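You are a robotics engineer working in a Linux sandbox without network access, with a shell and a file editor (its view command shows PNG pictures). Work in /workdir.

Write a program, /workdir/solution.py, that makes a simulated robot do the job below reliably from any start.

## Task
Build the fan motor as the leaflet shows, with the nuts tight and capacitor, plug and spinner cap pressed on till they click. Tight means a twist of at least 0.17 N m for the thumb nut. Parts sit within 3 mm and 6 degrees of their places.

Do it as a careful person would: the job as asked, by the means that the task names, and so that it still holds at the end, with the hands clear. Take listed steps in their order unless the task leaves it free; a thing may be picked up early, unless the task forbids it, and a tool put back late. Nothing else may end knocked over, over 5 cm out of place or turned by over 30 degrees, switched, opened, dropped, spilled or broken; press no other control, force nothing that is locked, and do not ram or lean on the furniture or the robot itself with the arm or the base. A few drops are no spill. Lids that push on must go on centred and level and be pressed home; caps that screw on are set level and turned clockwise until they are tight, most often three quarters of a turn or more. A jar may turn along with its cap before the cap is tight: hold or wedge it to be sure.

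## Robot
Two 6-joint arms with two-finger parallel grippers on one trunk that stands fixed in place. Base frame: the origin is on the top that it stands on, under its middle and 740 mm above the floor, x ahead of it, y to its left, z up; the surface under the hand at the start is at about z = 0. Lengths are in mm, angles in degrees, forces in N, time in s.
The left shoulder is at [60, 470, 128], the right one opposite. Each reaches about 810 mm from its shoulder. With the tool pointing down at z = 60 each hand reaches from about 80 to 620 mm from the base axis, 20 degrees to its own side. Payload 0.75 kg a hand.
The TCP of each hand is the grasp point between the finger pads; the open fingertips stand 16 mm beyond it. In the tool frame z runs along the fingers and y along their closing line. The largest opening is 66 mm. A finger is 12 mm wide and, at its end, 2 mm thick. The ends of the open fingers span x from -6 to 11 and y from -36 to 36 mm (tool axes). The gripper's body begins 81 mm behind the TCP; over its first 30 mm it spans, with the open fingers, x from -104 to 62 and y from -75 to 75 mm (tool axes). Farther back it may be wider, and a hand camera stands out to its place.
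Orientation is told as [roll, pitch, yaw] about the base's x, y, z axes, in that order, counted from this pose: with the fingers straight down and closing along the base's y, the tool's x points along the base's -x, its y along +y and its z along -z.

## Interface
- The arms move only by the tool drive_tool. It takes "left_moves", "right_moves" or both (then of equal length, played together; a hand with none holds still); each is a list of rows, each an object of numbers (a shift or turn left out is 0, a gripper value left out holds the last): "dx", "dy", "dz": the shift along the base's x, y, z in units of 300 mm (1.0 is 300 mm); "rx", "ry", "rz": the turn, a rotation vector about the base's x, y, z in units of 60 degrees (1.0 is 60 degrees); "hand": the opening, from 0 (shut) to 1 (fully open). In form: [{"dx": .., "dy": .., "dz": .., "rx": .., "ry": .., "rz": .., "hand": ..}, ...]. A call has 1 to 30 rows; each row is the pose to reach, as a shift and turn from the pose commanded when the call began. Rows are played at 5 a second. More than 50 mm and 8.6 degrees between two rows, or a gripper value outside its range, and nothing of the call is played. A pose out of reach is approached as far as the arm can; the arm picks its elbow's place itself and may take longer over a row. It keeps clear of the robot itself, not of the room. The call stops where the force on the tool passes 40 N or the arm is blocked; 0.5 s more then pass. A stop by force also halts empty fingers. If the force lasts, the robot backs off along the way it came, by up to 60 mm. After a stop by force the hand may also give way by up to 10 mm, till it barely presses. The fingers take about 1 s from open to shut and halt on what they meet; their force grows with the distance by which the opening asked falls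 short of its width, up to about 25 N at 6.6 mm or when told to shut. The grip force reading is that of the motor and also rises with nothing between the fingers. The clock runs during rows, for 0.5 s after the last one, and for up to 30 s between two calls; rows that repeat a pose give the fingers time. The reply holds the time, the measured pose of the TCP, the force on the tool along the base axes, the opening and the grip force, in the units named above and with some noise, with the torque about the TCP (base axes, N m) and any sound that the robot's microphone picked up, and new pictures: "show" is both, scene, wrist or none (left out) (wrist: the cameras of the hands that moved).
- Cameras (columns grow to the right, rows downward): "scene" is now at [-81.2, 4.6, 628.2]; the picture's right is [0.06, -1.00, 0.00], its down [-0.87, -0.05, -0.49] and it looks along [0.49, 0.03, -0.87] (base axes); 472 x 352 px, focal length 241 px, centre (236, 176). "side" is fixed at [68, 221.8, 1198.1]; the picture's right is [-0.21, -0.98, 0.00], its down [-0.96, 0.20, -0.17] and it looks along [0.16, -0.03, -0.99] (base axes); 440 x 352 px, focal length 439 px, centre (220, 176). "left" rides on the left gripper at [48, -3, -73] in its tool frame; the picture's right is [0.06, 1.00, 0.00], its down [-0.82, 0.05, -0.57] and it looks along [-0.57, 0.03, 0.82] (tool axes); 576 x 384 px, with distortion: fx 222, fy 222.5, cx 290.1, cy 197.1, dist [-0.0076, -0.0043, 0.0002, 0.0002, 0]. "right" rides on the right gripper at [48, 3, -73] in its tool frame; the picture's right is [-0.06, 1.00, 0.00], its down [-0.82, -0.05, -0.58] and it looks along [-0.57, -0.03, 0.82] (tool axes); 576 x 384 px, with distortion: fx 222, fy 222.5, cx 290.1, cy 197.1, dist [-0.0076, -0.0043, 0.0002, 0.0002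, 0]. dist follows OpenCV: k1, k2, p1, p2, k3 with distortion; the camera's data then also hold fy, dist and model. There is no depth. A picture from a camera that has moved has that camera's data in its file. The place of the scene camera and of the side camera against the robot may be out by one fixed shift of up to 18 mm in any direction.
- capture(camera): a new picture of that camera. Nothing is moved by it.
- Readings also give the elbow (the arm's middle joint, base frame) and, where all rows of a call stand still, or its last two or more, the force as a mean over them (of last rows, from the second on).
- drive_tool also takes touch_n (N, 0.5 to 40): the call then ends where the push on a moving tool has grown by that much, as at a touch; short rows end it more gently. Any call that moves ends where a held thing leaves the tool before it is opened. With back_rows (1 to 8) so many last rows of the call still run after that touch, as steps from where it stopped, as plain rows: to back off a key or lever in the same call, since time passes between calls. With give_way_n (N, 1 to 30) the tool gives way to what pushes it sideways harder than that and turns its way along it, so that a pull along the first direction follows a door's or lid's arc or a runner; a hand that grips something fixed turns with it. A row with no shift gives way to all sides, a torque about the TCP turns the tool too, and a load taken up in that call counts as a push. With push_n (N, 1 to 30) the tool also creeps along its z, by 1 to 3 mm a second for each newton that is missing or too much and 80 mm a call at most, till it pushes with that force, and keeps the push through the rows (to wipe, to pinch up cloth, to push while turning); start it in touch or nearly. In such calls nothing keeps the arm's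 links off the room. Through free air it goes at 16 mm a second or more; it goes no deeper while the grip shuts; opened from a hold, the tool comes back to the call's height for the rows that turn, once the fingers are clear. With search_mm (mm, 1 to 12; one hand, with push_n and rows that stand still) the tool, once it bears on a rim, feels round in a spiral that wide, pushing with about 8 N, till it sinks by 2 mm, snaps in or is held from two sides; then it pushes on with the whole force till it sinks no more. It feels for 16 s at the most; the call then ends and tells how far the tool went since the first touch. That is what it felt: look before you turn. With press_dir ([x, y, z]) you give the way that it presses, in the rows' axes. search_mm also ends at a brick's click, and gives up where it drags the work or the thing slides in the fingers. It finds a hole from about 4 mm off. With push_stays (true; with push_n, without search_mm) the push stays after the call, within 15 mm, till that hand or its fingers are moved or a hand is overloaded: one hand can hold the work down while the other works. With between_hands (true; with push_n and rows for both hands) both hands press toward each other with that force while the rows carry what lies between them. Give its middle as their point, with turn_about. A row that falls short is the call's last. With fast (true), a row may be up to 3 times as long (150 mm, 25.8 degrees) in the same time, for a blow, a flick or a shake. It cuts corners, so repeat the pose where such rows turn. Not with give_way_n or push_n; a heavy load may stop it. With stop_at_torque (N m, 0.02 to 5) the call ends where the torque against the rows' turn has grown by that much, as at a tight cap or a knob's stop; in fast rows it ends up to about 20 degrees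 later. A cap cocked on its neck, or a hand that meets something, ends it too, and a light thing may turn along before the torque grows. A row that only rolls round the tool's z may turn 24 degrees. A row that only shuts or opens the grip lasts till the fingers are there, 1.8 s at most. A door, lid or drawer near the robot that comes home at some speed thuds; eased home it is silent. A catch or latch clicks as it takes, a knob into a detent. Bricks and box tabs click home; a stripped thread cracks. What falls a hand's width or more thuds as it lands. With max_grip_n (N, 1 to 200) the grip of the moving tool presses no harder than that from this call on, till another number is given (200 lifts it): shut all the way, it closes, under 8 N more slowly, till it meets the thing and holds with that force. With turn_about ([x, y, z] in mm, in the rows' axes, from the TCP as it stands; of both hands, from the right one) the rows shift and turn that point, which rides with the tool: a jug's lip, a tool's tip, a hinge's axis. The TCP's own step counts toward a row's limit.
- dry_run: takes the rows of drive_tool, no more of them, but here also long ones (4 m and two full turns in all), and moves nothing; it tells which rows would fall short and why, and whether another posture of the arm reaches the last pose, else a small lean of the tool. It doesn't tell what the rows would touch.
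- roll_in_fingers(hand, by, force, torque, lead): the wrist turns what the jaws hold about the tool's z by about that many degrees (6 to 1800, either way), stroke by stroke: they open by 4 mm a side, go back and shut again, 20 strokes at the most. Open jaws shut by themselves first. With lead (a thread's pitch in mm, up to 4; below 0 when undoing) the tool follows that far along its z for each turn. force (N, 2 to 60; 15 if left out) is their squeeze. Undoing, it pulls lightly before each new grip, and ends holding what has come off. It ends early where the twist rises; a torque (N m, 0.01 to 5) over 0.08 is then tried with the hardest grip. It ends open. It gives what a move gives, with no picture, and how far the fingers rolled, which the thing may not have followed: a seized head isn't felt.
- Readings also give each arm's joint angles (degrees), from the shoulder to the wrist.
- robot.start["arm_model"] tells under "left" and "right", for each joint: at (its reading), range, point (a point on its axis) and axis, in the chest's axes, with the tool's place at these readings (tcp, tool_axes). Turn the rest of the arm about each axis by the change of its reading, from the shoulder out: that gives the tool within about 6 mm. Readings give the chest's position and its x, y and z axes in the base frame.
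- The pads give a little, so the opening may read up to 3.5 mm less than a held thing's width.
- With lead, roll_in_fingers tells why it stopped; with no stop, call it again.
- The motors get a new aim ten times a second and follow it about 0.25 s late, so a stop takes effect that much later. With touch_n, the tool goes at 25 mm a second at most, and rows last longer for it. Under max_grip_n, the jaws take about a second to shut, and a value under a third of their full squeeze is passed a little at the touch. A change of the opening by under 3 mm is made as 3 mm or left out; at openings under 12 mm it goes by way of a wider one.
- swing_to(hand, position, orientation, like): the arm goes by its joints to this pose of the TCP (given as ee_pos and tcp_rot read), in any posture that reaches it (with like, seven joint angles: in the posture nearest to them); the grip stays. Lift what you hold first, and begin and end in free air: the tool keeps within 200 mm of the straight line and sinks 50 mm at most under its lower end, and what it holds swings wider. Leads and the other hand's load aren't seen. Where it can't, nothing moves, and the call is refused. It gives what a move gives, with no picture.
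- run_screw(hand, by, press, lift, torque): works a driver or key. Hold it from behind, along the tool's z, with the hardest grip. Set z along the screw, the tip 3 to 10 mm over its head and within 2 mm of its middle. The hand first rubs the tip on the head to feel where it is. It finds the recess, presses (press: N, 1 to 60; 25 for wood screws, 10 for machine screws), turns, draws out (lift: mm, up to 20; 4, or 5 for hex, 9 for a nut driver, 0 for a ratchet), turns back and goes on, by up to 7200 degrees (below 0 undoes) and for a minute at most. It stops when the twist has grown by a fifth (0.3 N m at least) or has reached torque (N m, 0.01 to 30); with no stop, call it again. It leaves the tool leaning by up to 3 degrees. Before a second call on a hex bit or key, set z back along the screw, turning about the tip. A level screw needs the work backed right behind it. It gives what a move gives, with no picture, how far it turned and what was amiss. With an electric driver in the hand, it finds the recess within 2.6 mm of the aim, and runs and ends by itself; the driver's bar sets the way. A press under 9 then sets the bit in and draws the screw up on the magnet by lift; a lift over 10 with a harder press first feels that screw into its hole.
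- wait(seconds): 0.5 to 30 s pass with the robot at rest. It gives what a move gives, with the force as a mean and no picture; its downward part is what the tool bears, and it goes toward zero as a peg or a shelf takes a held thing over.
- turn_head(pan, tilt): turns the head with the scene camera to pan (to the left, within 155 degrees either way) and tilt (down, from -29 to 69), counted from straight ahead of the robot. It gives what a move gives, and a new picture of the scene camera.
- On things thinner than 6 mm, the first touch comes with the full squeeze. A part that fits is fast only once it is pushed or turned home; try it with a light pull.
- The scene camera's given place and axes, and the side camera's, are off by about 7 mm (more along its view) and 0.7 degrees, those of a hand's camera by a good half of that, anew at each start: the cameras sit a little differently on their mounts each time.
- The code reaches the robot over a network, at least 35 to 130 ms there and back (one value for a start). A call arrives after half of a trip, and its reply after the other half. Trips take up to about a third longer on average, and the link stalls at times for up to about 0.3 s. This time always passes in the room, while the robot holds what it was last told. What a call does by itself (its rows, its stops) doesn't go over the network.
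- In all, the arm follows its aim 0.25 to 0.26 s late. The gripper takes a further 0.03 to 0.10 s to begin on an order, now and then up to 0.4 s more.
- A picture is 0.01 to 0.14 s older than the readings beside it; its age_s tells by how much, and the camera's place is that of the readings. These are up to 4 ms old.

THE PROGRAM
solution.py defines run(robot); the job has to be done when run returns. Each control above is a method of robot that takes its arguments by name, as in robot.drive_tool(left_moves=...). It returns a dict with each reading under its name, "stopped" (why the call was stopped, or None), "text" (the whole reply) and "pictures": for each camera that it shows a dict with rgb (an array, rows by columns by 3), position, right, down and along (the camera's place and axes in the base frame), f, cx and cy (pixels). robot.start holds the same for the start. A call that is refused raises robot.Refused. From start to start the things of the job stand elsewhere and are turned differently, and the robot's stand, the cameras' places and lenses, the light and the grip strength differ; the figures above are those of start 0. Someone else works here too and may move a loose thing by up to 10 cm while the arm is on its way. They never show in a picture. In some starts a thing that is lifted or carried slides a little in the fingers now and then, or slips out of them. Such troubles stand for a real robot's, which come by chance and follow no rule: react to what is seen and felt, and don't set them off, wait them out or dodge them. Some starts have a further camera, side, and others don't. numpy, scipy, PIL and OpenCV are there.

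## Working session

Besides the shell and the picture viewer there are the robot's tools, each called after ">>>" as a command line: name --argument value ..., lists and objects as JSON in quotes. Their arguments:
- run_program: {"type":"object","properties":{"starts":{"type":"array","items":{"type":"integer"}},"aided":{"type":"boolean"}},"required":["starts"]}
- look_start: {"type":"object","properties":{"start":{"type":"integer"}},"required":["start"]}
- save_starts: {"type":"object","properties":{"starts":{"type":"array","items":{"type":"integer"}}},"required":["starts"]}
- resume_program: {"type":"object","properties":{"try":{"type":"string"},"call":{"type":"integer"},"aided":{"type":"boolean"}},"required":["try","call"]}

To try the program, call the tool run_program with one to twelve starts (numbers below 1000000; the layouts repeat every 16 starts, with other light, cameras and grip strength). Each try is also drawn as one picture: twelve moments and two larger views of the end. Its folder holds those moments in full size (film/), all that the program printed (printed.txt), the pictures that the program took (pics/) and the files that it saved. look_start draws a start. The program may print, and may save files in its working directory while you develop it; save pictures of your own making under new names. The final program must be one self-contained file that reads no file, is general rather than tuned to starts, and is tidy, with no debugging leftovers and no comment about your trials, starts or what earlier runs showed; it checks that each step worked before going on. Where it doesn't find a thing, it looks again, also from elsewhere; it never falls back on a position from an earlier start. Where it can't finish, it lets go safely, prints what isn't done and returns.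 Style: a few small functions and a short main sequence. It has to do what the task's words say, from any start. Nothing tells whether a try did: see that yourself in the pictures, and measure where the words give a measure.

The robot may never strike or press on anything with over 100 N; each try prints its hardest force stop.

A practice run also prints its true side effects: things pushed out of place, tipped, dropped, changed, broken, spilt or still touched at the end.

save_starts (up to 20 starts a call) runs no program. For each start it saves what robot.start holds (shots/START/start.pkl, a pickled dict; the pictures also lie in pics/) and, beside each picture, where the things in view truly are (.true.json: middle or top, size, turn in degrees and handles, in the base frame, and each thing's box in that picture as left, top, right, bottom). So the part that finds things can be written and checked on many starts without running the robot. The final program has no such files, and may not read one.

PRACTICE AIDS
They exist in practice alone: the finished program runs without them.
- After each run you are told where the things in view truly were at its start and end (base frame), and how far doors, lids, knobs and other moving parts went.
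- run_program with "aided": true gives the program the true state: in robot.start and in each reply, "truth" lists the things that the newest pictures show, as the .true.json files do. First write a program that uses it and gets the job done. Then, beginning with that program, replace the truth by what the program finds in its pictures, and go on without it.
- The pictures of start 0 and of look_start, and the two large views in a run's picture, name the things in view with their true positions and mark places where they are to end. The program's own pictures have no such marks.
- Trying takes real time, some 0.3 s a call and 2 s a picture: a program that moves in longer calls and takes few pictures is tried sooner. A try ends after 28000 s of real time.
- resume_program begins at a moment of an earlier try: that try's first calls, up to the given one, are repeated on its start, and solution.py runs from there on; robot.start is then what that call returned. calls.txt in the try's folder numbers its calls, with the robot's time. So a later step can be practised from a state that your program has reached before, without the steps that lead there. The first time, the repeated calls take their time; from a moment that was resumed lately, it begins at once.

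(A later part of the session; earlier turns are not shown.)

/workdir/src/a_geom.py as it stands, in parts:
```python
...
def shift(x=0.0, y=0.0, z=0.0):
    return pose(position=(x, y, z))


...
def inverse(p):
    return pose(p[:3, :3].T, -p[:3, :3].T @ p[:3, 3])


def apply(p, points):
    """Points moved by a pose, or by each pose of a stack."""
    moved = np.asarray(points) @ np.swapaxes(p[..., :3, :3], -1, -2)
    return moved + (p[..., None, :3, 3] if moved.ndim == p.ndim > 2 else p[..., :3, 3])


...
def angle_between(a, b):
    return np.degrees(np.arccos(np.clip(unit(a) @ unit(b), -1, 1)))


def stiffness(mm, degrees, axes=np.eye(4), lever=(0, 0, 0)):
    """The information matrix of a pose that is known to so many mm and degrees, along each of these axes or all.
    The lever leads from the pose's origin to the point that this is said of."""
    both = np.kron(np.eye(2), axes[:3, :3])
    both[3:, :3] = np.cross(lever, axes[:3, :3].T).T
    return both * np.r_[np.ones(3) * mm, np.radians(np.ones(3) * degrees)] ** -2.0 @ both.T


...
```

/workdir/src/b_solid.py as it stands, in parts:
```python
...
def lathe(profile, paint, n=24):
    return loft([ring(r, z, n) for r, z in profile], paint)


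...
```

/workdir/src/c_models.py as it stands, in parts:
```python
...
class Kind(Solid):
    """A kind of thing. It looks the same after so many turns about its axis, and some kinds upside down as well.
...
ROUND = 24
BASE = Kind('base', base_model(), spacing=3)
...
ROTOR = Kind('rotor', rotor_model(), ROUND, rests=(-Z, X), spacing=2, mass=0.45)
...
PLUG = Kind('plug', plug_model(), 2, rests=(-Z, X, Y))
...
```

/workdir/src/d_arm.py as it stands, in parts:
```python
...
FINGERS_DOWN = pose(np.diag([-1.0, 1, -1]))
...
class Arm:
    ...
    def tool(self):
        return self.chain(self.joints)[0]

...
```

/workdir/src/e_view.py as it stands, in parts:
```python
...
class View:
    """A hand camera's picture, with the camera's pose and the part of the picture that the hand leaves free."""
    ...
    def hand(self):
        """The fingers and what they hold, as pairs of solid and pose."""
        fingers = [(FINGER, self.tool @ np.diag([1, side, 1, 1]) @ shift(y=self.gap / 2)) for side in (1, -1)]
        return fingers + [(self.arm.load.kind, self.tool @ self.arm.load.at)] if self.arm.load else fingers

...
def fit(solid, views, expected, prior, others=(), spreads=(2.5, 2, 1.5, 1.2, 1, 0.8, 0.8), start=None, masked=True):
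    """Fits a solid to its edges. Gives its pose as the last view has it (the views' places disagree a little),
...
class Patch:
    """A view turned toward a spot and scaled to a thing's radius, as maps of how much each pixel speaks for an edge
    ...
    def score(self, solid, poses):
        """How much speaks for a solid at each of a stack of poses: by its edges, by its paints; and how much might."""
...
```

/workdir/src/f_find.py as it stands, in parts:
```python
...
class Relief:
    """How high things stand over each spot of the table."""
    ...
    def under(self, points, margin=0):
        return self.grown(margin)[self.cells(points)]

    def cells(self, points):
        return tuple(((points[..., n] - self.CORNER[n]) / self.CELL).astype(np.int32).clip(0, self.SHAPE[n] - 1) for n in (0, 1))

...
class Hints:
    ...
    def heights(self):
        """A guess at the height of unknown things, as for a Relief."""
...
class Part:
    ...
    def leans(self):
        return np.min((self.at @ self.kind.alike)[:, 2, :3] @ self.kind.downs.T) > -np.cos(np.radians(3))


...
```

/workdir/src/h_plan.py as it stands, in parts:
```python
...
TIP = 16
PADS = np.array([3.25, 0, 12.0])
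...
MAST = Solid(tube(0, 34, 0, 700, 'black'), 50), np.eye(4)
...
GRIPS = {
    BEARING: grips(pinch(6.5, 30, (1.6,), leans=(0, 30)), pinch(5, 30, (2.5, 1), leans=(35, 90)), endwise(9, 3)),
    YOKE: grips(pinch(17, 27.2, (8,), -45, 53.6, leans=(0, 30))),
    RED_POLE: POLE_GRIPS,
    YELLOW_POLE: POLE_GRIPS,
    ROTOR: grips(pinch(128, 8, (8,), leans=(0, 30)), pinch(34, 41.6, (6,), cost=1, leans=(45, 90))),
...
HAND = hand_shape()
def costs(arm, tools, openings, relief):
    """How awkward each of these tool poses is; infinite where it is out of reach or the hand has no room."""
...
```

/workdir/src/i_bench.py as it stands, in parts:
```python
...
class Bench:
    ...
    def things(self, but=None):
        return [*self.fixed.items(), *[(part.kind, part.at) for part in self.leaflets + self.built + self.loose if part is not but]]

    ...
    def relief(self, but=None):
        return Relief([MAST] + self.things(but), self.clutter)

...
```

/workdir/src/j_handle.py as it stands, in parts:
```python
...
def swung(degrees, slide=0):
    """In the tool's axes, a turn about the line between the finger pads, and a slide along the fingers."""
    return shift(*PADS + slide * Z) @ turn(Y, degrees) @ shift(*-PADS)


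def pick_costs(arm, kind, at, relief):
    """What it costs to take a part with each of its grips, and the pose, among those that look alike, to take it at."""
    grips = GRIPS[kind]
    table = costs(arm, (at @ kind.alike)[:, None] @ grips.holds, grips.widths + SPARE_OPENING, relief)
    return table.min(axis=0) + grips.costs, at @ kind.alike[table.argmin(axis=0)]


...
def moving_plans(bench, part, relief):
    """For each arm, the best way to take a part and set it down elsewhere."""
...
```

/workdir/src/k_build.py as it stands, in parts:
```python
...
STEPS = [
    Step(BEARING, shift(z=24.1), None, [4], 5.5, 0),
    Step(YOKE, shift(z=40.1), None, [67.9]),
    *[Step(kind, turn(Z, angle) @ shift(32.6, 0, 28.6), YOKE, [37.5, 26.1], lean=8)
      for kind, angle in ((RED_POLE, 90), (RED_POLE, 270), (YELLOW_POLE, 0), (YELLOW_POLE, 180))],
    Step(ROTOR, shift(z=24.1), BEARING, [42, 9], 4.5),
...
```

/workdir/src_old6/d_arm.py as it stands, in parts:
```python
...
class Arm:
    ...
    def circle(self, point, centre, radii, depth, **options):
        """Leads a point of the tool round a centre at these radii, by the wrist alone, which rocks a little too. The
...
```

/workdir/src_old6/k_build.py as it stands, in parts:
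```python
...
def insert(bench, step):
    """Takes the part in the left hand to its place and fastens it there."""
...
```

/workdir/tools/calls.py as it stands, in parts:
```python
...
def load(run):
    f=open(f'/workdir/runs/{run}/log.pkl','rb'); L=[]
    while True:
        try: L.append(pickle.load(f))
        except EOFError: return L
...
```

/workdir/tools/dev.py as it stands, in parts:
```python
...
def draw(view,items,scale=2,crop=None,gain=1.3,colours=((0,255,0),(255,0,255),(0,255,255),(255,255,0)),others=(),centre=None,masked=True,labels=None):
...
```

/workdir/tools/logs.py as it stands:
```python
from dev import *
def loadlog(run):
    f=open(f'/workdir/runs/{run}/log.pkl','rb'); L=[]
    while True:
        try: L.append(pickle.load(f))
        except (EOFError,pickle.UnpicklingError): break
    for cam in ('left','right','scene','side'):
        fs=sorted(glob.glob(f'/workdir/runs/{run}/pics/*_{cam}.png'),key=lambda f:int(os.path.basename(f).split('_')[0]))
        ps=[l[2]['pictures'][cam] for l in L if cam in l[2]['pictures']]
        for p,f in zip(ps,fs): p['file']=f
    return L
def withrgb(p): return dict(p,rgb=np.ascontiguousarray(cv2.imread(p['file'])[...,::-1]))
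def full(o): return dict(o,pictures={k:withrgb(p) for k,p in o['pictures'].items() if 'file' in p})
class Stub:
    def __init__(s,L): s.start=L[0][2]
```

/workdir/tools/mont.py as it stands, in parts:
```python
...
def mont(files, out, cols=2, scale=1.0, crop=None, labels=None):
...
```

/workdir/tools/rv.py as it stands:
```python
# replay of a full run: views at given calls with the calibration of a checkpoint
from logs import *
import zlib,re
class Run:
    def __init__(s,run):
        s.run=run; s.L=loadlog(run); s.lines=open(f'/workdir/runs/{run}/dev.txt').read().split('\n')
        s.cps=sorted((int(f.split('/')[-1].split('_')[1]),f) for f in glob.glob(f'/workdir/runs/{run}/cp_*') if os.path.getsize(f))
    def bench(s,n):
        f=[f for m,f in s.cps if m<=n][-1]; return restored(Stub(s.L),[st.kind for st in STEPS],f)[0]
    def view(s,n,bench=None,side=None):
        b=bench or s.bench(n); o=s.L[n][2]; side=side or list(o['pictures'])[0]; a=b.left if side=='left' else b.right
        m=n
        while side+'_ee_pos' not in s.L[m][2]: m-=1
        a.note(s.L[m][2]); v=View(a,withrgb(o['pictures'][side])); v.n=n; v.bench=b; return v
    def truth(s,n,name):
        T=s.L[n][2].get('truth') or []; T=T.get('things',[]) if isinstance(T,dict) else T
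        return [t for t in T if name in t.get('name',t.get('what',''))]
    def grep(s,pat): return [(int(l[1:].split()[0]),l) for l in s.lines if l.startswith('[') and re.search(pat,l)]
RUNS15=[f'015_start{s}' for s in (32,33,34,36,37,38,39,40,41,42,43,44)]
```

```bash
cd /workdir; cat > /tmp/t2.py <<'EOF'
import sys; sys.path.insert(0,'/workdir/tools')
from rv import *
class A: load=None
D=pickle.load(open('/workdir/view/rotorholds.pkl','rb'))
H0=inverse(FINGERS_DOWN@shift(-PADS[0],0,8-TIP))@shift(z=-128); H0=inverse(shift(z=128)@FINGERS_DOWN@shift(-PADS[0],0,8-TIP))
ims=[]
sel=[d for d in D if d[0][-2:] in ('33','38','40')][::3][:12]
for run,n,vv,t,l in sel:
    v=View.__new__(View); vars(v).update(vv); v.arm=A
    exp=v.tool@H0; prior=stiffness((1.5,.4,1),(3,5,1.5),v.tool,apply(v.tool,PADS)-exp[:3,3]); t0=time.process_time()
    F=[fit(ROTOR,[v],v.tool@swung(d)@shift(z=-s)@H0,prior,v.hand[:2],masked=False) for d in range(-12,13,3) for s in (-3,3,9,15,21,27)]
    F.sort(key=lambda f:-f.share)
    def desc(f):
        h=inverse(v.tool)@f.at; top=apply(h,142*Z); return f'{f.share:.2f} top {top} sw {np.degrees(np.arcsin(h[0,2])):.1f} dz {t["centre"][2]-apply(f.at,ROTOR.middle)[2]:.1f} tilt {angle_between(f.at[:3,2],Z):.1f}'
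    print(run[-2:],n,'true tilt',t['tilt'],'%.1fs'%(time.process_time()-t0),'|',desc(F[0]),'|',desc(next(f for f in F if np.linalg.norm((f.at-F[0].at)[:3,3])>2.5)))
    ims.append(draw(v,[(ROTOR,F[0].at)],3,120,others=v.hand[:2],masked=False))
mont(ims,'/workdir/view/m.png',4,labels=[f'{d[0][-2:]} {d[1]}' for d in sel])
EOF
python3 /tmp/t2.py
```

```text
33 262 true tilt 1 1.4s | 0.37 top [ 2.46  0.5  -2.05] sw -2.0 dz 4.0 tilt 1.4 | 0.37 top [ 4.    0.55 -3.77] sw 1.1 dz 2.3 tilt 2.7
33 282 true tilt 2 1.4s | 0.37 top [ 1.99  0.38 -2.66] sw -2.2 dz 1.1 tilt 2.7 | 0.35 top [ 3.65  0.22 -2.94] sw 0.3 dz 0.9 tilt 0.4
33 305 true tilt 3 1.5s | 0.36 top [ 0.69  0.45 -4.53] sw -8.4 dz -0.3 tilt 4.3 | 0.34 top [-1.07  0.47 -6.74] sw -9.6 dz -2.7 tilt 5.4
33 328 true tilt 6 1.4s | 0.30 top [-2.32  0.16 -6.09] sw -13.6 dz 0.4 tilt 7.6 | 0.30 top [ 1.55  0.34 -5.09] sw -11.4 dz 2.2 tilt 5.4
38 320 true tilt 1 1.6s | 0.47 top [-0.57  0.77 -1.51] sw -1.9 dz 4.5 tilt 0.9 | 0.37 top [ 1.74  0.73 -4.75] sw -1.0 dz 1.4 tilt 0.5
38 353 true tilt 1 1.5s | 0.41 top [  1.75   0.16 -31.89] sw -1.3 dz -1.4 tilt 1.3 | 0.39 top [  6.99   0.14 -21.91] sw 4.5 dz 8.3 tilt 5.2
38 424 true tilt 11 2.1s | 0.42 top [  2.41  -0.47 -11.3 ] sw -2.0 dz 4.5 tilt 9.9 | 0.42 top [  0.77  -0.47 -13.67] sw -3.1 dz 2.0 tilt 9.5
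38 444 true tilt 5 2.0s | 0.40 top [  3.74   0.13 -15.8 ] sw 0.0 dz 9.7 tilt 1.7 | 0.39 top [ -0.6   -0.73 -26.47] sw -5.0 dz -1.2 tilt 6.6
38 464 true tilt 6 1.6s | 0.42 top [  2.94  -0.1  -26.45] sw -2.3 dz -0.4 tilt 6.3 | 0.40 top [  3.57   0.01 -15.97] sw 0.5 dz 10.3 tilt 3.5
38 482 true tilt 5 2.0s | 0.40 top [  6.25   0.35 -16.16] sw 3.8 dz 9.4 tilt 2.1 | 0.40 top [  6.34   0.3  -20.95] sw 3.6 dz 4.6 tilt 2.2
38 497 true tilt 8 2.2s | 0.46 top [  6.76   0.34 -15.53] sw 4.7 dz 10.1 tilt 4.8 | 0.43 top [  7.99   0.19 -11.81] sw 5.7 dz 13.7 tilt 3.9
40 302 true tilt 1 1.9s | 0.37 top [ 1.18  0.33 -0.27] sw -1.6 dz 4.0 tilt 1.4 | 0.31 top [ 4.12  0.54 -3.83] sw 1.8 dz 0.4 tilt 2.3
```

View /workdir/view/m.png

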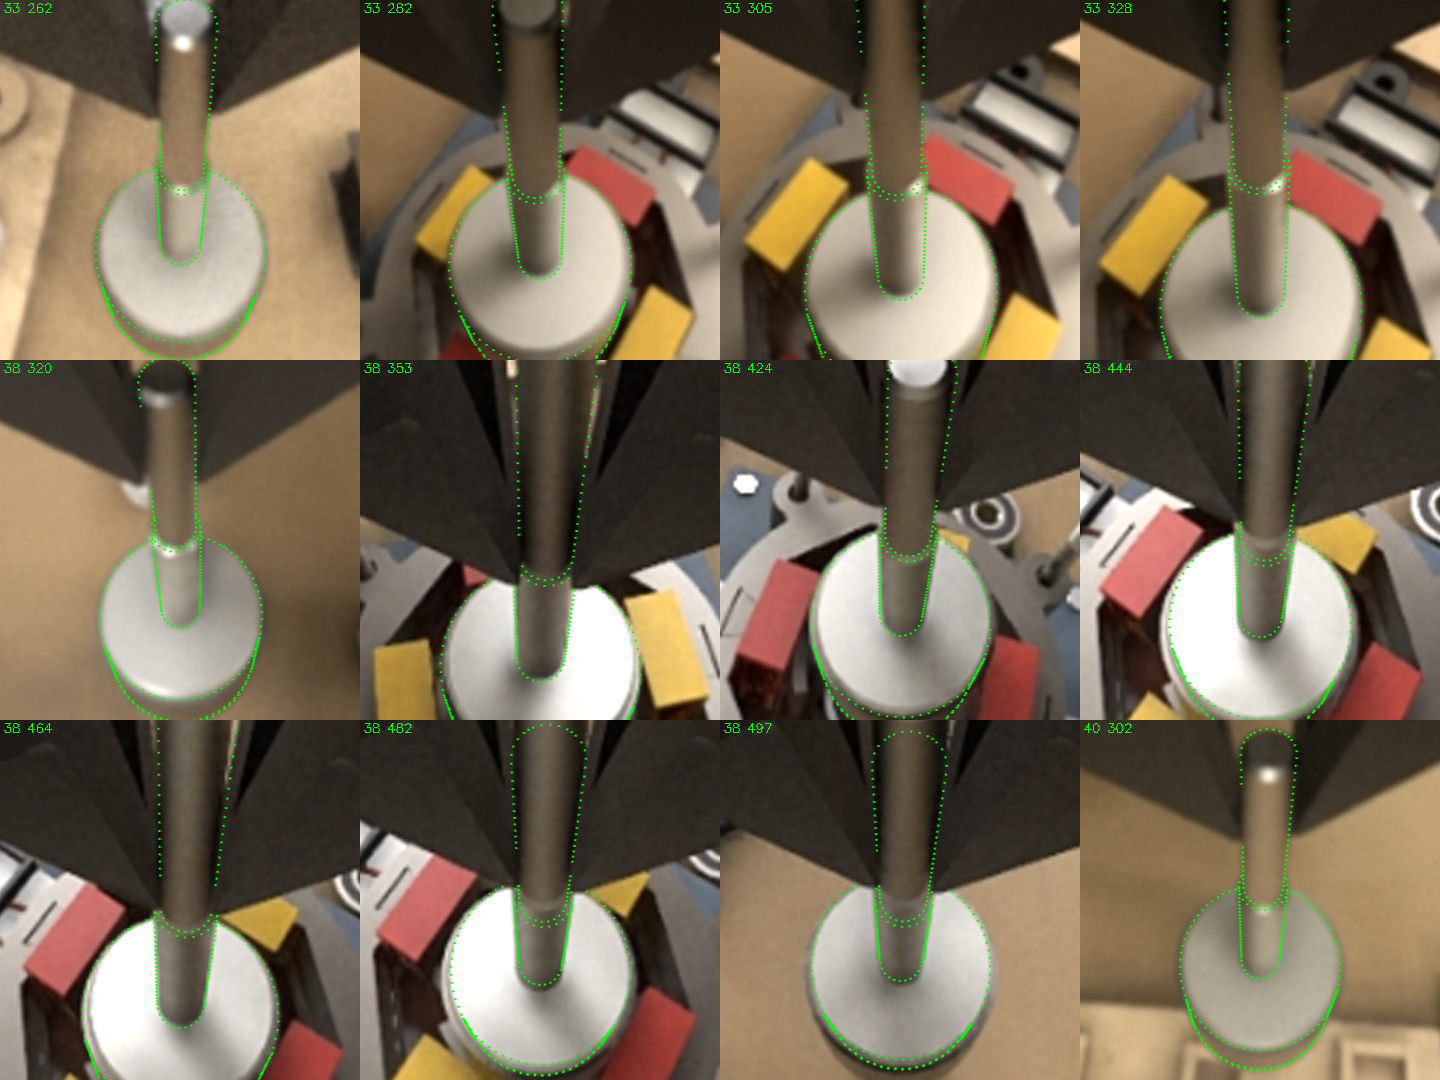

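```bash
cd /workdir; cat > /tmp/t3.py <<'EOF'
import sys; sys.path.insert(0,'/workdir/tools')
from rv import *
class A: load=None
D=pickle.load(open('/workdir/view/rotorholds.pkl','rb'))
H0=inverse(shift(z=128)@FINGERS_DOWN@shift(-PADS[0],0,8-TIP))
TB={'32':(317.7,129.8),'33':(317.9,129.7),'34':(267.7,79.8),'36':(317.7,180),'38':(317.9,129.6),'39':(317.7,129.8),'40':(367.6,180.2),'41':(317.7,129.8),'42':(317.9,129.9),'43':(368.2,180),'44':(317.6,129.9)}
def variant(body,paints):
    shaft = [(4.9, 92.6), (4, 92.6), (4, 141), (3.7, 141.6), (3, 142), (0, 142)]
    return Kind('rotor',lathe([(0, 0), (4.9, 0), *body, *shaft], paints+['steel']*6),ROUND,spacing=2)
M={'old':ROTOR,'cham':variant([(4.9,13.2),(20.8,13.2),(20.8,16),(20.8,43.4),(19.4,45),(4.9,45)],['steel']*4+['iron','grey','grey']),
   'step':variant([(4.9,13.2),(20.8,13.2),(20.8,16),(20.8,42),(19.8,42),(19.8,45),(4.9,45)],['steel']*4+['iron','iron','grey','grey']),
   'sq':variant([(4.9,13.2),(20.8,13.2),(20.8,16),(20.8,44.5),(4.9,44.5)],['steel']*4+['iron','grey'])}
bases={}
rows=collections.defaultdict(list)
for run,n,vv,t,l in D:
    s=run[-2:]
    if np.hypot(*np.subtract(t['centre'][:2],TB[s]))>15 or (s=='38' and n>345) or (s=='33' and n>312): continue
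    if s not in bases: bases[s]=Run(run).bench(n).fixed[BASE]
    v=View.__new__(View); vars(v).update(vv); v.arm=A; B=bases[s]
    true=np.r_[np.subtract(t['centre'][:2],TB[s])+B[:2,3],t['centre'][2]]; line=f'{s} {n} tilt {t["tilt"]}'
    z=-(apply(v.tool@H0,ROTOR.middle)[2]-true[2]-0.3)
    for name,K in M.items():
        exp=v.tool@shift(z=-z)@H0; prior=stiffness((1.5,.4,.1),(3,5,1.5),v.tool,apply(v.tool,PADS)-exp[:3,3])
        F=[fit(K,[v],v.tool@swung(d)@shift(z=-z)@H0,prior,v.hand[:2],masked=False) for d in np.arange(-9,9.1,1.5)]
        P=Patch(v,apply(exp,[0,0,40]),32)
        for how,key in (('s',lambda f:f.share),('q',lambda f:f.share+(lambda e,p,m:(e+p)/(m+100))(*P.score(K,f.at[None])[0]))):
            f=max(F,key=key); e=(true-apply(f.at,ROTOR.middle))@v.tool[:3,:3]; tl=angle_between(f.at[:3,2],Z)
            rows[name+how].append([e[0],e[1],tl-t['tilt'],f.share]); line+=f' |{name[0]}{how} {e[0]:4.1f} {tl:3.1f}'
    print(line,'z %.1f'%z)
for k,r in rows.items(): r=np.array(r); print(k,'mean',r.mean(0),'sd',r.std(0))
EOF
python3 /tmp/t3.py
```

```text
32 245 tilt 1 |os  0.0 0.5 |oq  0.0 0.5 |cs  0.0 0.6 |cq -0.2 0.7 |ss  0.0 0.9 |sq  0.0 0.9 |ss  0.0 0.5 |sq  0.0 0.5 z 0.2
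33 282 tilt 2 |os  0.1 2.3 |oq  2.0 0.5 |cs  0.3 2.1 |cq  0.2 2.1 |ss  0.2 2.1 |sq  1.0 1.3 |ss  1.8 0.5 |sq  1.8 0.5 z -1.8
33 295 tilt 4 |os -0.1 4.8 |oq  2.0 2.6 |cs -0.0 4.7 |cq  0.2 4.7 |ss  0.7 4.0 |sq  0.7 4.0 |ss -0.6 4.9 |sq  1.8 2.7 z -0.8
33 300 tilt 4 |os -0.0 4.7 |oq  1.7 1.6 |cs  0.4 4.9 |cq  0.4 4.9 |ss  0.7 3.9 |sq  0.7 3.9 |ss -0.7 4.5 |sq  1.3 1.5 z -1.3
33 305 tilt 3 |os -0.6 4.2 |oq -0.4 4.4 |cs -0.1 4.2 |cq -0.1 4.2 |ss  0.4 3.5 |sq  0.4 3.5 |ss -0.9 4.4 |sq -0.6 4.5 z -1.3
33 310 tilt 4 |os  0.0 4.9 |oq  0.0 4.9 |cs  0.0 4.7 |cq  0.2 4.8 |ss  0.1 4.6 |sq  0.1 4.6 |ss -0.3 5.1 |sq  1.3 2.0 z 0.1
34 279 tilt 0 |os -1.7 0.6 |oq -1.7 0.6 |cs -1.6 0.6 |cq -1.6 0.6 |ss -1.3 0.4 |sq -1.3 0.3 |ss -1.8 0.8 |sq -1.8 0.8 z 1.4
36 252 tilt 0 |os -0.3 0.5 |oq -0.3 0.5 |cs -0.1 0.4 |cq -0.0 0.4 |ss  0.2 0.1 |sq  0.0 0.3 |ss -0.4 0.6 |sq -0.4 0.6 z 1.2
38 336 tilt 1 |os -0.3 1.3 |oq -0.3 1.3 |cs -0.2 1.3 |cq -0.2 1.3 |ss -0.1 1.2 |sq -0.1 1.2 |ss -0.5 1.4 |sq -0.5 1.4 z 2.3
39 297 tilt 1 |os -0.0 0.4 |oq -0.0 0.4 |cs  0.0 0.4 |cq  0.0 0.4 |ss  0.2 0.5 |sq  0.1 0.5 |ss -0.8 0.4 |sq -0.2 0.4 z 0.7
40 322 tilt 1 |os  0.7 0.3 |oq  0.7 0.3 |cs -0.4 2.3 |cq -0.4 2.2 |ss -0.1 2.4 |sq -0.1 2.4 |ss  0.5 0.2 |sq  0.5 0.2 z -2.1
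41 419 tilt 0 |os -0.2 1.0 |oq -0.2 1.0 |cs -0.1 0.9 |cq -0.1 0.9 |ss -0.0 0.9 |sq -0.0 0.9 |ss -0.7 1.2 |sq -0.7 1.2 z 0.2
42 286 tilt 1 |os -0.7 0.4 |oq -0.7 0.4 |cs -0.5 0.3 |cq -0.5 0.3 |ss -0.4 0.1 |sq -0.4 0.1 |ss -0.9 0.5 |sq  0.8 3.1 z 0.7
42 287 tilt 1 |os -0.2 0.5 |oq  0.8 3.4 |cs  0.0 0.5 |cq  0.0 0.5 |ss -0.2 0.4 |sq  0.2 3.3 |ss -0.8 0.2 |sq  0.7 3.3 z 1.2
43 265 tilt 2 |os -0.9 2.1 |oq  0.7 1.0 |cs -0.7 2.0 |cq -0.7 2.0 |ss -0.7 2.0 |sq -0.7 2.0 |ss -1.3 2.2 |sq  0.5 1.1 z 0.5
44 277 tilt 0 |os -0.7 0.4 |oq -0.7 0.4 |cs -0.4 0.2 |cq -0.4 0.2 |ss -0.2 0.1 |sq -0.2 0.1 |ss -1.2 0.7 |sq -1.2 0.7 z 1.4
olds mean [-0.32  0.25  0.24  0.39] sd [0.51 0.41 0.63 0.04]
oldq mean [ 0.22  0.18 -0.07  0.39] sd [1.01 0.43 1.2  0.04]
chams mean [-0.22  0.23  0.33  0.36] sd [0.46 0.42 0.61 0.04]
chamq mean [-0.21  0.24  0.32  0.36] sd [0.47 0.41 0.6  0.04]
steps mean [-0.03  0.3   0.14  0.37] sd [0.48 0.41 0.54 0.03]
stepq mean [0.02 0.29 0.28 0.37] sd [0.53 0.41 0.75 0.04]
sqs mean [-0.54  0.2   0.19  0.38] sd [0.8  0.41 0.84 0.04]
sqq mean [ 0.2   0.13 -0.03  0.36] sd [1.03 0.42 1.4  0.04]
```

```bash
cd /workdir; cat > /tmp/t4.py <<'EOF'
import sys; sys.path.insert(0,'/workdir/tools')
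from rv import *
ims=[]
for run,n,K in (('015_start37',247,ROTOR),('015_start41',821,PLUG)):
    R=Run(run); b=R.bench(n); p=[p for p in b.loose if p.kind is K][0]; print(p.middle,p.at[:3,2],p.quality,b.fixed[BASE][:3,3],[l.at[:3,3] for l in b.leaflets])
    rel=b.relief(but=p); empty=Relief([])
    for a in b.arms: print(a.side,pick_costs(a,K,p.at,rel)[0].min(),pick_costs(a,K,p.at,Relief([MAST]+b.things(p)))[0].min(),pick_costs(a,K,p.at,empty)[0].min())
    im=cv2.applyColorMap(np.uint8(np.clip(rel.heights*1.5,0,255)),cv2.COLORMAP_TURBO); c=rel.cells(p.middle); print(c,rel.heights.shape,rel.CELL)
    c=np.int32(c); cv2.circle(im,(int(c[1]),int(c[0])),5,(255,255,255)); w=int(170/rel.CELL); im=im[max(c[0]-w,0):c[0]+w,max(c[1]-w,0):c[1]+w][::-1,::-1]; ims.append(cv2.resize(im,(500,500),interpolation=cv2.INTER_NEAREST))
mont(ims,'/workdir/view/m.png',2)
EOF
python3 /tmp/t4.py; grep -n "class Relief" -A62 src/f_find.py; grep -n "def heights" -A22 src/f_find.py
```

```text
[486.13 181.59  21.1 ] [-0.31 -0.95  0.  ] 0.6868641347200883 [319.6  229.12   0.  ] [array([472., 308.,   0.]), array([ 488., -452.,    0.])]
left inf inf 1.0918439617828635
right inf inf 2.319002182395889
(np.int64(424), np.int64(541)) (600, 980) 1.5
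[385.66  83.63  15.04] [-0.16 -0.99 -0.  ] 0.8351558339763494 [319.93 127.08   0.  ] [array([492., 160.,   0.]), array([ 484., -556.,    0.])]
left inf inf 0.0471515903205823
right inf inf 0.3387710617116249
(np.int64(357), np.int64(475)) (600, 980) 1.5
5:class Relief:
6-    """How high things stand over each spot of the table."""
7-    CELL, CORNER, SHAPE = 1.5, np.array([-150, -630]), np.array([600, 980])
8-
9-    def __init__(self, things, heights=0):
10-        self.heights = np.zeros(self.SHAPE, np.float32)
11-        triangles = [solid.facing(at, at[:3, 3] + 1e6 * Z) for solid, at in things]
12-        triangles = np.concatenate(triangles + [np.zeros((0, 3, 3))])
13-        corners = np.int32(((triangles[..., :2] - self.CORNER) / self.CELL - 0.5)[..., ::-1] * 16)
14-        tops = triangles[..., 2].max(axis=1)
15-        for index in tops.argsort():
16-            cv2.fillConvexPoly(self.heights, corners[index], tops[index], shift=4)
17-        self.heights, self.maps = np.maximum(self.heights, heights), {}
18-
19-    def grown(self, margin):
20-        """The greatest height within a margin of each cell; the least one, for a margin below 0."""
21-        if margin not in self.maps:
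22-            self.maps[margin] = (cv2.dilate if margin > 0 else cv2.erode)(self.heights, disc(abs(margin) / self.CELL))
23-        return self.maps[margin]
24-
25-    def under(self, points, margin=0):
26-        return self.grown(margin)[self.cells(points)]
27-
28-    def cells(self, points):
29-        return tuple(((points[..., n] - self.CORNER[n]) / self.CELL).astype(np.int32).clip(0, self.SHAPE[n] - 1) for n in (0, 1))
30-
31-    def settle(self, kind, poses, free=0.0):
32-        """The poses, each raised or lowered till it lies within so many mm of resting."""
33-        points = apply(poses, kind.hull)
34-        low, high = (np.max(self.under(points, margin) - points[..., 2], axis=-1) for margin in (-3, 3 if free else -3))
35-        return pose(poses[..., :3, :3], poses[..., :3, 3] + np.clip(0, low - free, high + free)[..., None] * Z)
36-
37-
38-def disc(radius):
39-    return cv2.getStructuringElement(cv2.MORPH_ELLIPSE, (2 * int(round(radius)) + 1,) * 2)
40-
41-
42-class Hints:
43-    """What the views agree on about a rectangle of the table, apart from the known things: where each paint is,
44-    and where anything at all stands."""
45-    LEVELS = (2, 12, 34)
46-
47-    def __init__(self, views, known, low, high, step=3):
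48-        self.step = step
49-        self.grid = np.stack(np.meshgrid(*map(np.arange, low, high, [step] * 2), 0, indexing='ij'), -1)[:, :, 0] * 1.0
50-        ground = Relief(known)
51-        floor = self.grid + ground.under(self.grid)[..., None].clip(0, 12) * Z
52-        usual = np.ones((len(PAINT),) + floor.shape[:2], np.float32)
53-        usual[:2], usual[PAINT['plate']] = 4, np.where(ground.under(self.grid, 3) == 10, 8, 0.3 if known else 4)
54-        masks = [view.without(known) for view in views]
55-        self.maps = np.array([self.agreement(views, masks, floor + level * Z, usual) for level in self.LEVELS])
56-        self.occupied = np.uint8(np.sum(self.maps[0] * (usual <= 1), axis=0) > 0.3)
57-        self.clear(np.linalg.norm(self.grid, axis=2) < 68)
58-
59-    def agreement(self, views, masks, points, usual):
60-        total, weights = np.zeros_like(usual), np.zeros_like(usual[0])
61-        for view, mask in zip(views, masks):
62-            pixels, rays = view.project(points), view.at[:3, 3] - points
63-            weight = view.sample(pixels, mask) * np.float32(rays[..., 2] * 250 / np.einsum('...i,...i', rays, rays)) ** 2
64-            seen = weight > 0.05
65-            density = paint_density(view.colours(view.sample(pixels)[seen])) * usual[:, seen]
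66-            total[:, seen] += weight[seen] * np.sqrt(density / (density.sum(axis=0) + 2))
67-            weights[seen] += weight[seen]
100:    def heights(self):
101-        """A guess at the height of unknown things, as for a Relief."""
102-        some, large, _ = self.blobs()
103-        inward = cv2.distanceTransform(cv2.morphologyEx(large, cv2.MORPH_CLOSE, disc(5)), cv2.DIST_L2, 3) * self.step
104-        beside_arm = np.hypot(self.grid[..., 0], np.abs(self.grid[..., 1]) - 470) < 240
105-        heights = np.maximum(some * 40.0, (inward > 0) * (60 + 3 * inward).clip(0, np.where(beside_arm, 130, 280)))
106-        scale, corner = self.step / Relief.CELL, (self.grid[0, 0, :2] - Relief.CORNER) / Relief.CELL - 0.5
107-        return cv2.warpAffine(np.float32(heights), np.c_[scale * np.eye(2), corner[::-1]], tuple(Relief.SHAPE[::-1]),
108-                              flags=cv2.INTER_NEAREST)
109-
110-    def spots(self, paints, inner, outer):
111-        """Places with these paints in a ring around them and little beside it, the likeliest first."""
112-        rim = max(12, (outer - inner) // 3)
113-        radius = self.step * np.hypot(*np.indices(disc((outer + rim) / self.step).shape) - round((outer + rim) / self.step))
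114-        band, beside = (inner <= radius) & (radius <= outer), (inner - rim < radius) & (radius < outer + rim)
115-        kernel = band / band.sum() - 0.6 * (beside & ~band) / (beside & ~band).sum()
116-        _, large, bulk = self.blobs()
117-        allowed = (1 - 0.5 * large * (outer < 30)) * (1 - cv2.dilate(bulk, disc(4)) * (outer < 30))
118-        while True:
119-            heat = self.maps[:, [PAINT[name] for name in paints]].sum(axis=1).max(axis=0)
120-            heat = cv2.filter2D(heat, -1, kernel, borderType=cv2.BORDER_REPLICATE) * allowed
121-            if heat.max() < 0.03:
122-                return
```

View /workdir/view/m.png

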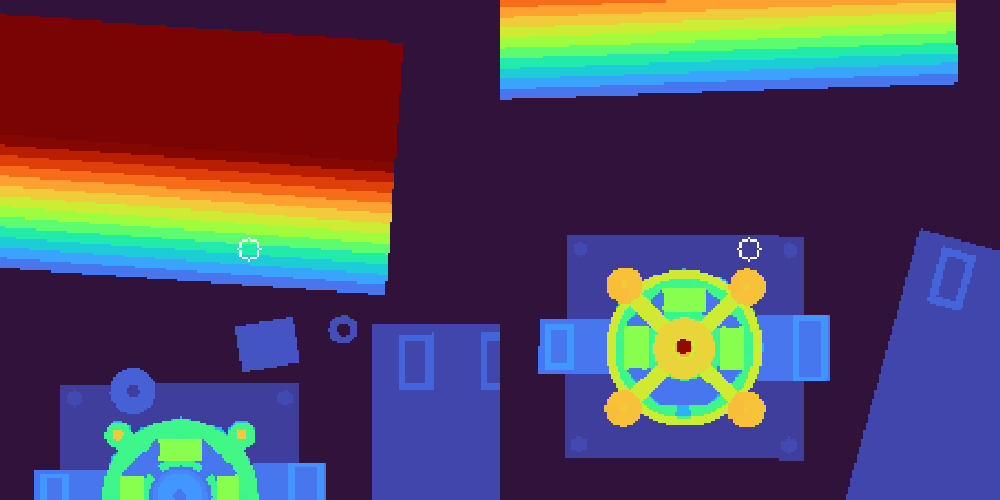

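```bash
cd /workdir; grep -E "spot.*rotor|^\[7. .*\] rotor" runs/015_start37/dev.txt | cut -c1-200; grep -E "spot" runs/015_start37/dev.txt | head -12 | cut -c1-150; sed -n '/INVENTORY/,/STEP 1/p' runs/015_start41/dev.txt | grep -vE "trim|base|spot" | cut -c1-130 | sed -n '1,34p' | grep -E "plug|plan|STEP|put"; sed -n 66,100p src/f_find.py; sed -n 122,139p src/f_find.py;  sed -n 164,205p src/f_find.py
```

```text
[25 99s]   spot [423. 168.] rotor q 0.69 ev 52 [486. 182.  21.] t90;
[25 99s]   spot [324. 624.] impeller q 1.03 ev 209 [322. 640.  17.] t1;
[25 99s]   spot [  93. -411.]
[25 99s]   spot [ 81. 399.]
[25 99s]   spot [114. 456.]
[25 99s]   spot [  90. -471.]
[25 99s]   spot [123. 252.] stator yoke q 0.78 ev 248 [123. 250.  14.] t0;
[25 99s]   spot [336. 429.] end shield q 0.93 ev 438 [335. 428.  20.] t0;
[25 99s]   spot [423. 168.] rotor q 0.69 ev 52 [486. 182.  21.] t90;
[60 247s]   spot [ 384. -201.] red pole q 0.75 ev 155 [ 381. -205.   25.] t0;
[60 247s]   spot [177. 147.] red pole q 0.72 ev 173 [180. 146.  25.] t0; red pole q 0.51 ev 102 [181. 146.  25.] t180;
[60 247s]   spot [ 399. -189.] red pole q 0.75 ev 155 [ 381. -205.   25.] t0;
[60 247s]   spot [ 441. -156.] yellow pole q 0.81 ev 167 [ 460. -167.   24.] t1; yellow pole q 0.72 ev 144 [ 460. -167.   24.] t2;
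[71 306s] plug [385.66  83.63  15.04] q 0.84 tilt 90
[71 306s] STEP 0 bearing cpu 51
[71 306s]  plan spinner cap [260.32  25.92  13.11] move left cost 12.7 lean 90 width 23 tool tilt 15
[79 355s]   put spinner cap cost 7.310232069962503 at [175.5 192.   13. ] axis [-1.  0.  0.]
[86 374s]  plans [0.39 0.04]
[86 374s]  plan bearing [138.08 122.67   3.94] direct left cost 0.0 lean 0 width 30 tool tilt 0
            total[:, seen] += weight[seen] * np.sqrt(density / (density.sum(axis=0) + 2))
            weights[seen] += weight[seen]
        return (total / (weights + 0.05)) ** 2

    def clear(self, mask):
        self.maps[:, :, mask > 0], self.occupied[mask > 0] = 0, 0

    def forget(self, kind, at):
        self.clear(Relief([(kind, at)]).under(self.grid, 4.5))

    def blobs(self):
        """Where something stands that is more than a speck, where it is large, and the bulk of what is large."""
        some = cv2.morphologyEx(cv2.morphologyEx(self.occupied, cv2.MORPH_OPEN, disc(1)), cv2.MORPH_CLOSE, disc(2))
        _, labels, stats, _ = cv2.connectedComponentsWithStats(some)
        some, large = (some * (stats[labels, cv2.CC_STAT_AREA] * self.step ** 2 > area) for area in (450, 4000))
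        closed = cv2.morphologyEx(large, cv2.MORPH_CLOSE, disc(9 / self.step))
        return some, large, cv2.morphologyEx(closed, cv2.MORPH_OPEN, np.ones((60 // self.step | 1,) * 2))

    def leaflets(self):
        """The poses of the two leaflets, whose pale sheets hide the far side of the table."""
        pale = np.tensordot([(name in ('white', 'grey', 'steel')) - (name in ('table', 'wood')) for name in PAINT], self.maps[0], 1)
        grid, yaws, heat = np.mgrid[-80:81:self.step, -260:261:self.step, :1].T[0].swapaxes(0, 1), range(-6, 7, 2), []
        for yaw in yaws:
            behind, aside, _ = np.moveaxis(apply(turn(Z, -yaw), grid), -1, 0)
            kernel = np.where((behind > 0) & (np.abs(aside) < 212), 1.0 * (behind < 72), -0.5 * (np.abs(behind) < 32))
            heat.append(cv2.filter2D(pale, -1, kernel * self.step ** 2, borderType=cv2.BORDER_CONSTANT))
        heat = np.array(heat) * (np.abs(self.grid[..., 0] - 510) < 90)
        for _ in range(2):
            yaw, *cell = np.unravel_index(heat.argmax(), heat.shape)
            DBG.append(heat.max())
            if heat.max() > 1500:
                yield shift(*self.grid[tuple(cell)] - 4 * X) @ turn(Z, yaws[yaw])
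            heat *= np.abs(self.grid[..., 1] - self.grid[tuple(cell)][1]) > 420

    def heights(self):
                return
            spot = self.grid[np.unravel_index(heat.argmax(), heat.shape)]
            allowed[np.linalg.norm(self.grid - spot, axis=2) < outer + 6] = 0
            yield spot


def best_views(views, spot, radius, count):
    """The views that show a spot largest and freest, from differing directions; the best comes last."""
    around = spot + radius * 0.7 * DIRECTIONS[::7]
    rays = np.array([view.at[:3, 3] - spot for view in views])
    merit = np.array([view.shows(around).mean() for view in views]) ** 2 / np.linalg.norm(rays, axis=1)
    chosen, least = [], max(merit.max() / 5, 1e-4)
    while len(chosen) < count and merit.max() > least:
        chosen.append(merit.argmax())
        merit *= (np.linalg.norm(unit(rays) - unit(rays[chosen[-1]]), axis=1) / 0.4).clip(0, 1)
    return [views[index] for index in chosen[::-1]]


Guess = collections.namedtuple('Guess', 'score kind at leaning odds')


def guessed(kind, rest, patches, spot, ground):
    """The pose near a spot in which a kind of thing best explains some patches, on one of its rests or, if none is
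    given, leaning. Things seldom lean or stand on their heads."""
    leaning, size = rest is None, kind.radius
    count = (4000 if leaning else 900) // min(len(kind.alike), 3)
    yaws = Rotation.from_rotvec(RANDOM.uniform(0, 2 * np.pi, (count, 1)) * Z).as_matrix()
    rotations = Rotation.random(count, RANDOM).as_matrix() if leaning else yaws @ rest[:3, :3]
    middles = spot + RANDOM.normal(size=(count, 3)) * (size / 4 + 1) * [1, 1, 0]
    rounds = [(keep * (1 + 3 * leaning), copies, size * mm, degrees * np.array([leaning, leaning, 1])) for keep, copies, mm, degrees in
              ((12, 14, 0.1, 10), (5, 20, 0.06, 6), (2, 24, 0.035, 3.5), (1, 24, 0.02, 2))]
    at = climb(kind, patches, ground.settle(kind, pose(rotations, middles - rotations @ kind.middle)), rounds,
               lambda tried: ground.settle(kind, tried, 1.5))[0]
    odds = (0.9 if leaning else 1) * (0.8 if (at @ kind.alike)[:, 2, 2].max() < -0.5 else 1)
    return Guess(odds * sum(patch.score(kind, at[None])[0, :2].sum() for patch in patches), kind, at, leaning, odds)


def recognise(kinds, views, spot, ground, known):
    """What the thing near a spot may be, among these kinds; the likeliest first."""
    def fitted(guess):
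        expected, prior = ((guess.at, stiffness((4, 4, 1), 8)) if guess.leaning else
                           (ground.settle(guess.kind, guess.at), stiffness((4, 4, 0.3), (0.5, 0.5, 8))))
        part = rated(guess.kind, fit(guess.kind, views, expected, prior, known, (2, 1.5, 1.2, 1), guess.at), patches)
        return Part(part.kind, part.at, part.quality - 0.4 * (1 - guess.odds), part.evidence * guess.odds)

    radius = max(kind.radius for kind in kinds)
    centre = spot * [1, 1, 0] + (ground.under(spot, -3) + min(radius * 0.6, kinds[0].middle[2])) * Z
    views = best_views(views, centre, radius, 3)
    if not views:
        return []
    patches = [Patch(view, centre, radius + 4, known) for view in views]
    guesses = sorted((guessed(kind, rest, patches, spot, ground) for kind in kinds for rest in kind.rests), key=lambda guess: -guess.score)
    parts = [fitted(guess) for guess in guesses[:4] if guess.score > 0.6 * guesses[0].score]
    best = max(parts, key=lambda part: part.evidence, default=None)
    if radius < 40 and best and (0.2 < best.quality < 0.7 or ground.under(best.middle, 24) - ground.under(best.middle, -24) > 2):
        leaning = [guessed(kind, None, patches, best.middle, ground) for kind in list(dict.fromkeys(guess.kind for guess in guesses))[:3]]
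        parts += [fitted(guess) for guess in leaning if guess.score > 0.7 * guesses[0].score]
    return sorted(parts, key=lambda part: -part.evidence)
```

```bash
cd /workdir; cat > /tmp/t4.py <<'EOF'
import sys; sys.path.insert(0,'/workdir/tools')
from rv import *
R=Run('015_start41'); b=R.bench(71); K=PLUG; p=[p for p in b.loose if p.kind is K][0]
rel=b.relief(but=p); G=GRIPS[K]
for a in b.arms:
    c,poses=pick_costs(a,K,p.at,rel); i=np.argsort(c)[:4]; print(a.side,c[i],G.widths[i],G.leans[i],[angle_between((poses[k]@G.holds[k])[:3,2],-Z).round() for k in i])
print([(pl.cost,pl.arm.side) for pl in moving_plans(b,p,rel)])
rel2=Relief([(s.kind,b.fixed[BASE]@s.place) for s in STEPS[:14]],rel.heights); print([pick_costs(a,K,p.at,rel2)[0].min() for a in b.arms])
a=b.left; T=((p.at@K.alike)[:,None]@G.holds).reshape(-1,4,4); W=np.tile(G.widths,2); ok=np.isfinite(costs(a,T,W+10,Relief([])))&(W>30)
for t,w in zip(T[ok],W[ok]):
    r=[]
    for m,P,ways in HAND:
        s=apply(t,P+ways*(w+10)); d=rel.under(s,m[0][0])+m[0][1]-s[:,2]; r.append(f'{d.max():.1f} at {s[d.argmax()].round()}')
    print(w,t[:3,2],t[:3,0],r)
ims=[draw(R.view(n,b,'left'),[(K,p.at)],4,120) for n in range(12,71) if 'left' in R.L[n][2]['pictures'] and np.linalg.norm(np.subtract(R.L[n][2]['pictures']['left']['position'],p.middle))<190][:3]
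mont(ims,'/workdir/view/m.png',3)
ev=collections.defaultdict(list)
for run in RUNS15:
    import zlib
    f=sorted(glob.glob(f'/workdir/runs/{run}/cp_*_s0.z'))[0]
    for n,at,q,e in pickle.loads(zlib.decompress(open(f,'rb').read()))['loose']: ev[n].append(e)
for k,v in ev.items(): print(k,np.sort(v)[[0,1,2,len(v)//2,-1]].round())
EOF
python3 /tmp/t4.py
```

```text
left [inf inf inf inf] [24. 24. 24. 24.] [142.5 142.5 142.5 142.5] [np.float64(52.0), np.float64(52.0), np.float64(52.0), np.float64(52.0)]
right [inf inf inf inf] [24. 24. 24. 24.] [142.5 142.5 142.5 142.5] [np.float64(52.0), np.float64(52.0), np.float64(52.0), np.float64(52.0)]
[]
[np.float64(inf), np.float64(inf)]
35.5 [ 0.  0. -1.] [ 0.99 -0.16  0.  ] ['-1.0 at [383.  59.  13.]', '-11.2 at [371. 113.  52.]', '0.2 at [356.  88. 110.]']
35.5 [ 0.  0. -1.] [-0.99  0.16 -0.  ] ['-1.0 at [383.  59.  13.]', '-17.8 at [373. 120.  59.]', '15.2 at [358.  83.  95.]']
35.5 [ 0.26 -0.04 -0.97] [ 0.95 -0.15  0.26] ['-1.5 at [384.  59.  13.]', '6.5 at [370. 112.  35.]', '19.2 at [275.  85.  91.]']
35.5 [ 0.26 -0.04 -0.97] [-0.95  0.15 -0.26] ['-1.5 at [384.  59.  13.]', '5.9 at [373. 120.  35.]', '7.3 at [358. 164. 103.]']
35.5 [ 0.5  -0.08 -0.86] [ 0.85 -0.14  0.5 ] ['-1.8 at [379.  60.  11.]', '12.4 at [365. 113.  29.]', '44.5 at [269.  86.  65.]']
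35.5 [ 0.5  -0.08 -0.86] [-0.85  0.14 -0.5 ] ['-1.8 at [379.  60.  11.]', '11.3 at [367. 112.  30.]', '36.5 at [283.  86.  74.]']
35.5 [ 0.7  -0.11 -0.71] [ 0.7  -0.11  0.71] ['19.9 at [369. 112.  19.]', '19.2 at [363. 113.  22.]', '60.4 at [275.  85.  50.]']
35.5 [ 0.7  -0.11 -0.71] [-0.7   0.11 -0.71] ['-1.2 at [380.  60.  10.]', '17.7 at [364. 113.  23.]', '80.4 at [287.  85.  30.]']
35.5 [-0.25  0.04 -0.97] [ 0.95 -0.15 -0.26] ['0.2 at [386.  59.  12.]', '-24.5 at [387.  58.  39.]', '-7.2 at [370.  86. 117.]']
35.5 [-0.25  0.04 -0.97] [-0.95  0.15  0.26] ['0.2 at [386.  59.  12.]', '-24.0 at [389.  58.  38.]', '5.5 at [359.  83. 104.]']
35.5 [-0.25  0.04 -0.97] [ 0.95 -0.15 -0.26] ['0.2 at [386.  59.  12.]', '-24.5 at [387.  58.  39.]', '-7.2 at [370.  86. 117.]']
35.5 [-0.25  0.04 -0.97] [-0.95  0.15  0.26] ['0.2 at [386.  59.  12.]', '-24.0 at [389.  58.  38.]', '5.5 at [359.  83. 104.]']
35.5 [ 0.  0. -1.] [ 0.99 -0.16  0.  ] ['-1.0 at [383.  59.  13.]', '-11.2 at [371. 113.  52.]', '0.2 at [356.  88. 110.]']
35.5 [ 0.  0. -1.] [-0.99  0.16 -0.  ] ['-1.0 at [383.  59.  13.]', '-17.8 at [373. 120.  59.]', '15.2 at [358.  83.  95.]']
35.5 [ 0.26 -0.04 -0.97] [ 0.95 -0.15  0.26] ['-1.5 at [384.  59.  13.]', '6.5 at [370. 112.  35.]', '19.2 at [275.  85.  91.]']
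35.5 [ 0.26 -0.04 -0.97] [-0.95  0.15 -0.26] ['-1.5 at [384.  59.  13.]', '5.9 at [373. 120.  35.]', '7.3 at [358. 164. 103.]']
35.5 [ 0.5  -0.08 -0.86] [ 0.85 -0.14  0.5 ] ['-1.8 at [379.  60.  11.]', '12.4 at [365. 113.  29.]', '44.5 at [269.  86.  65.]']
35.5 [ 0.5  -0.08 -0.86] [-0.85  0.14 -0.5 ] ['-1.8 at [379.  60.  11.]', '11.3 at [367. 112.  30.]', '36.5 at [283.  86.  74.]']
35.5 [ 0.7  -0.11 -0.71] [ 0.7  -0.11  0.71] ['19.9 at [369. 112.  19.]', '19.2 at [363. 113.  22.]', '60.4 at [275.  85.  50.]']
35.5 [ 0.7  -0.11 -0.71] [-0.7   0.11 -0.71] ['-1.2 at [380.  60.  10.]', '17.7 at [364. 113.  23.]', '80.4 at [287.  85.  30.]']Traceback (most recent call last):
  File "/tmp/t4.py", line 16, in <module>
    mont(ims,'/workdir/view/m.png',3)
    ~~~~^^^^^^^^^^^^^^^^^^^^^^^^^^^^^
  File "/workdir/tools/mont.py", line 13, in mont
    h=max(i.shape[0] for i in ims); w=max(i.shape[1] for i in ims)
ValueError: max() iterable argument is empty
```

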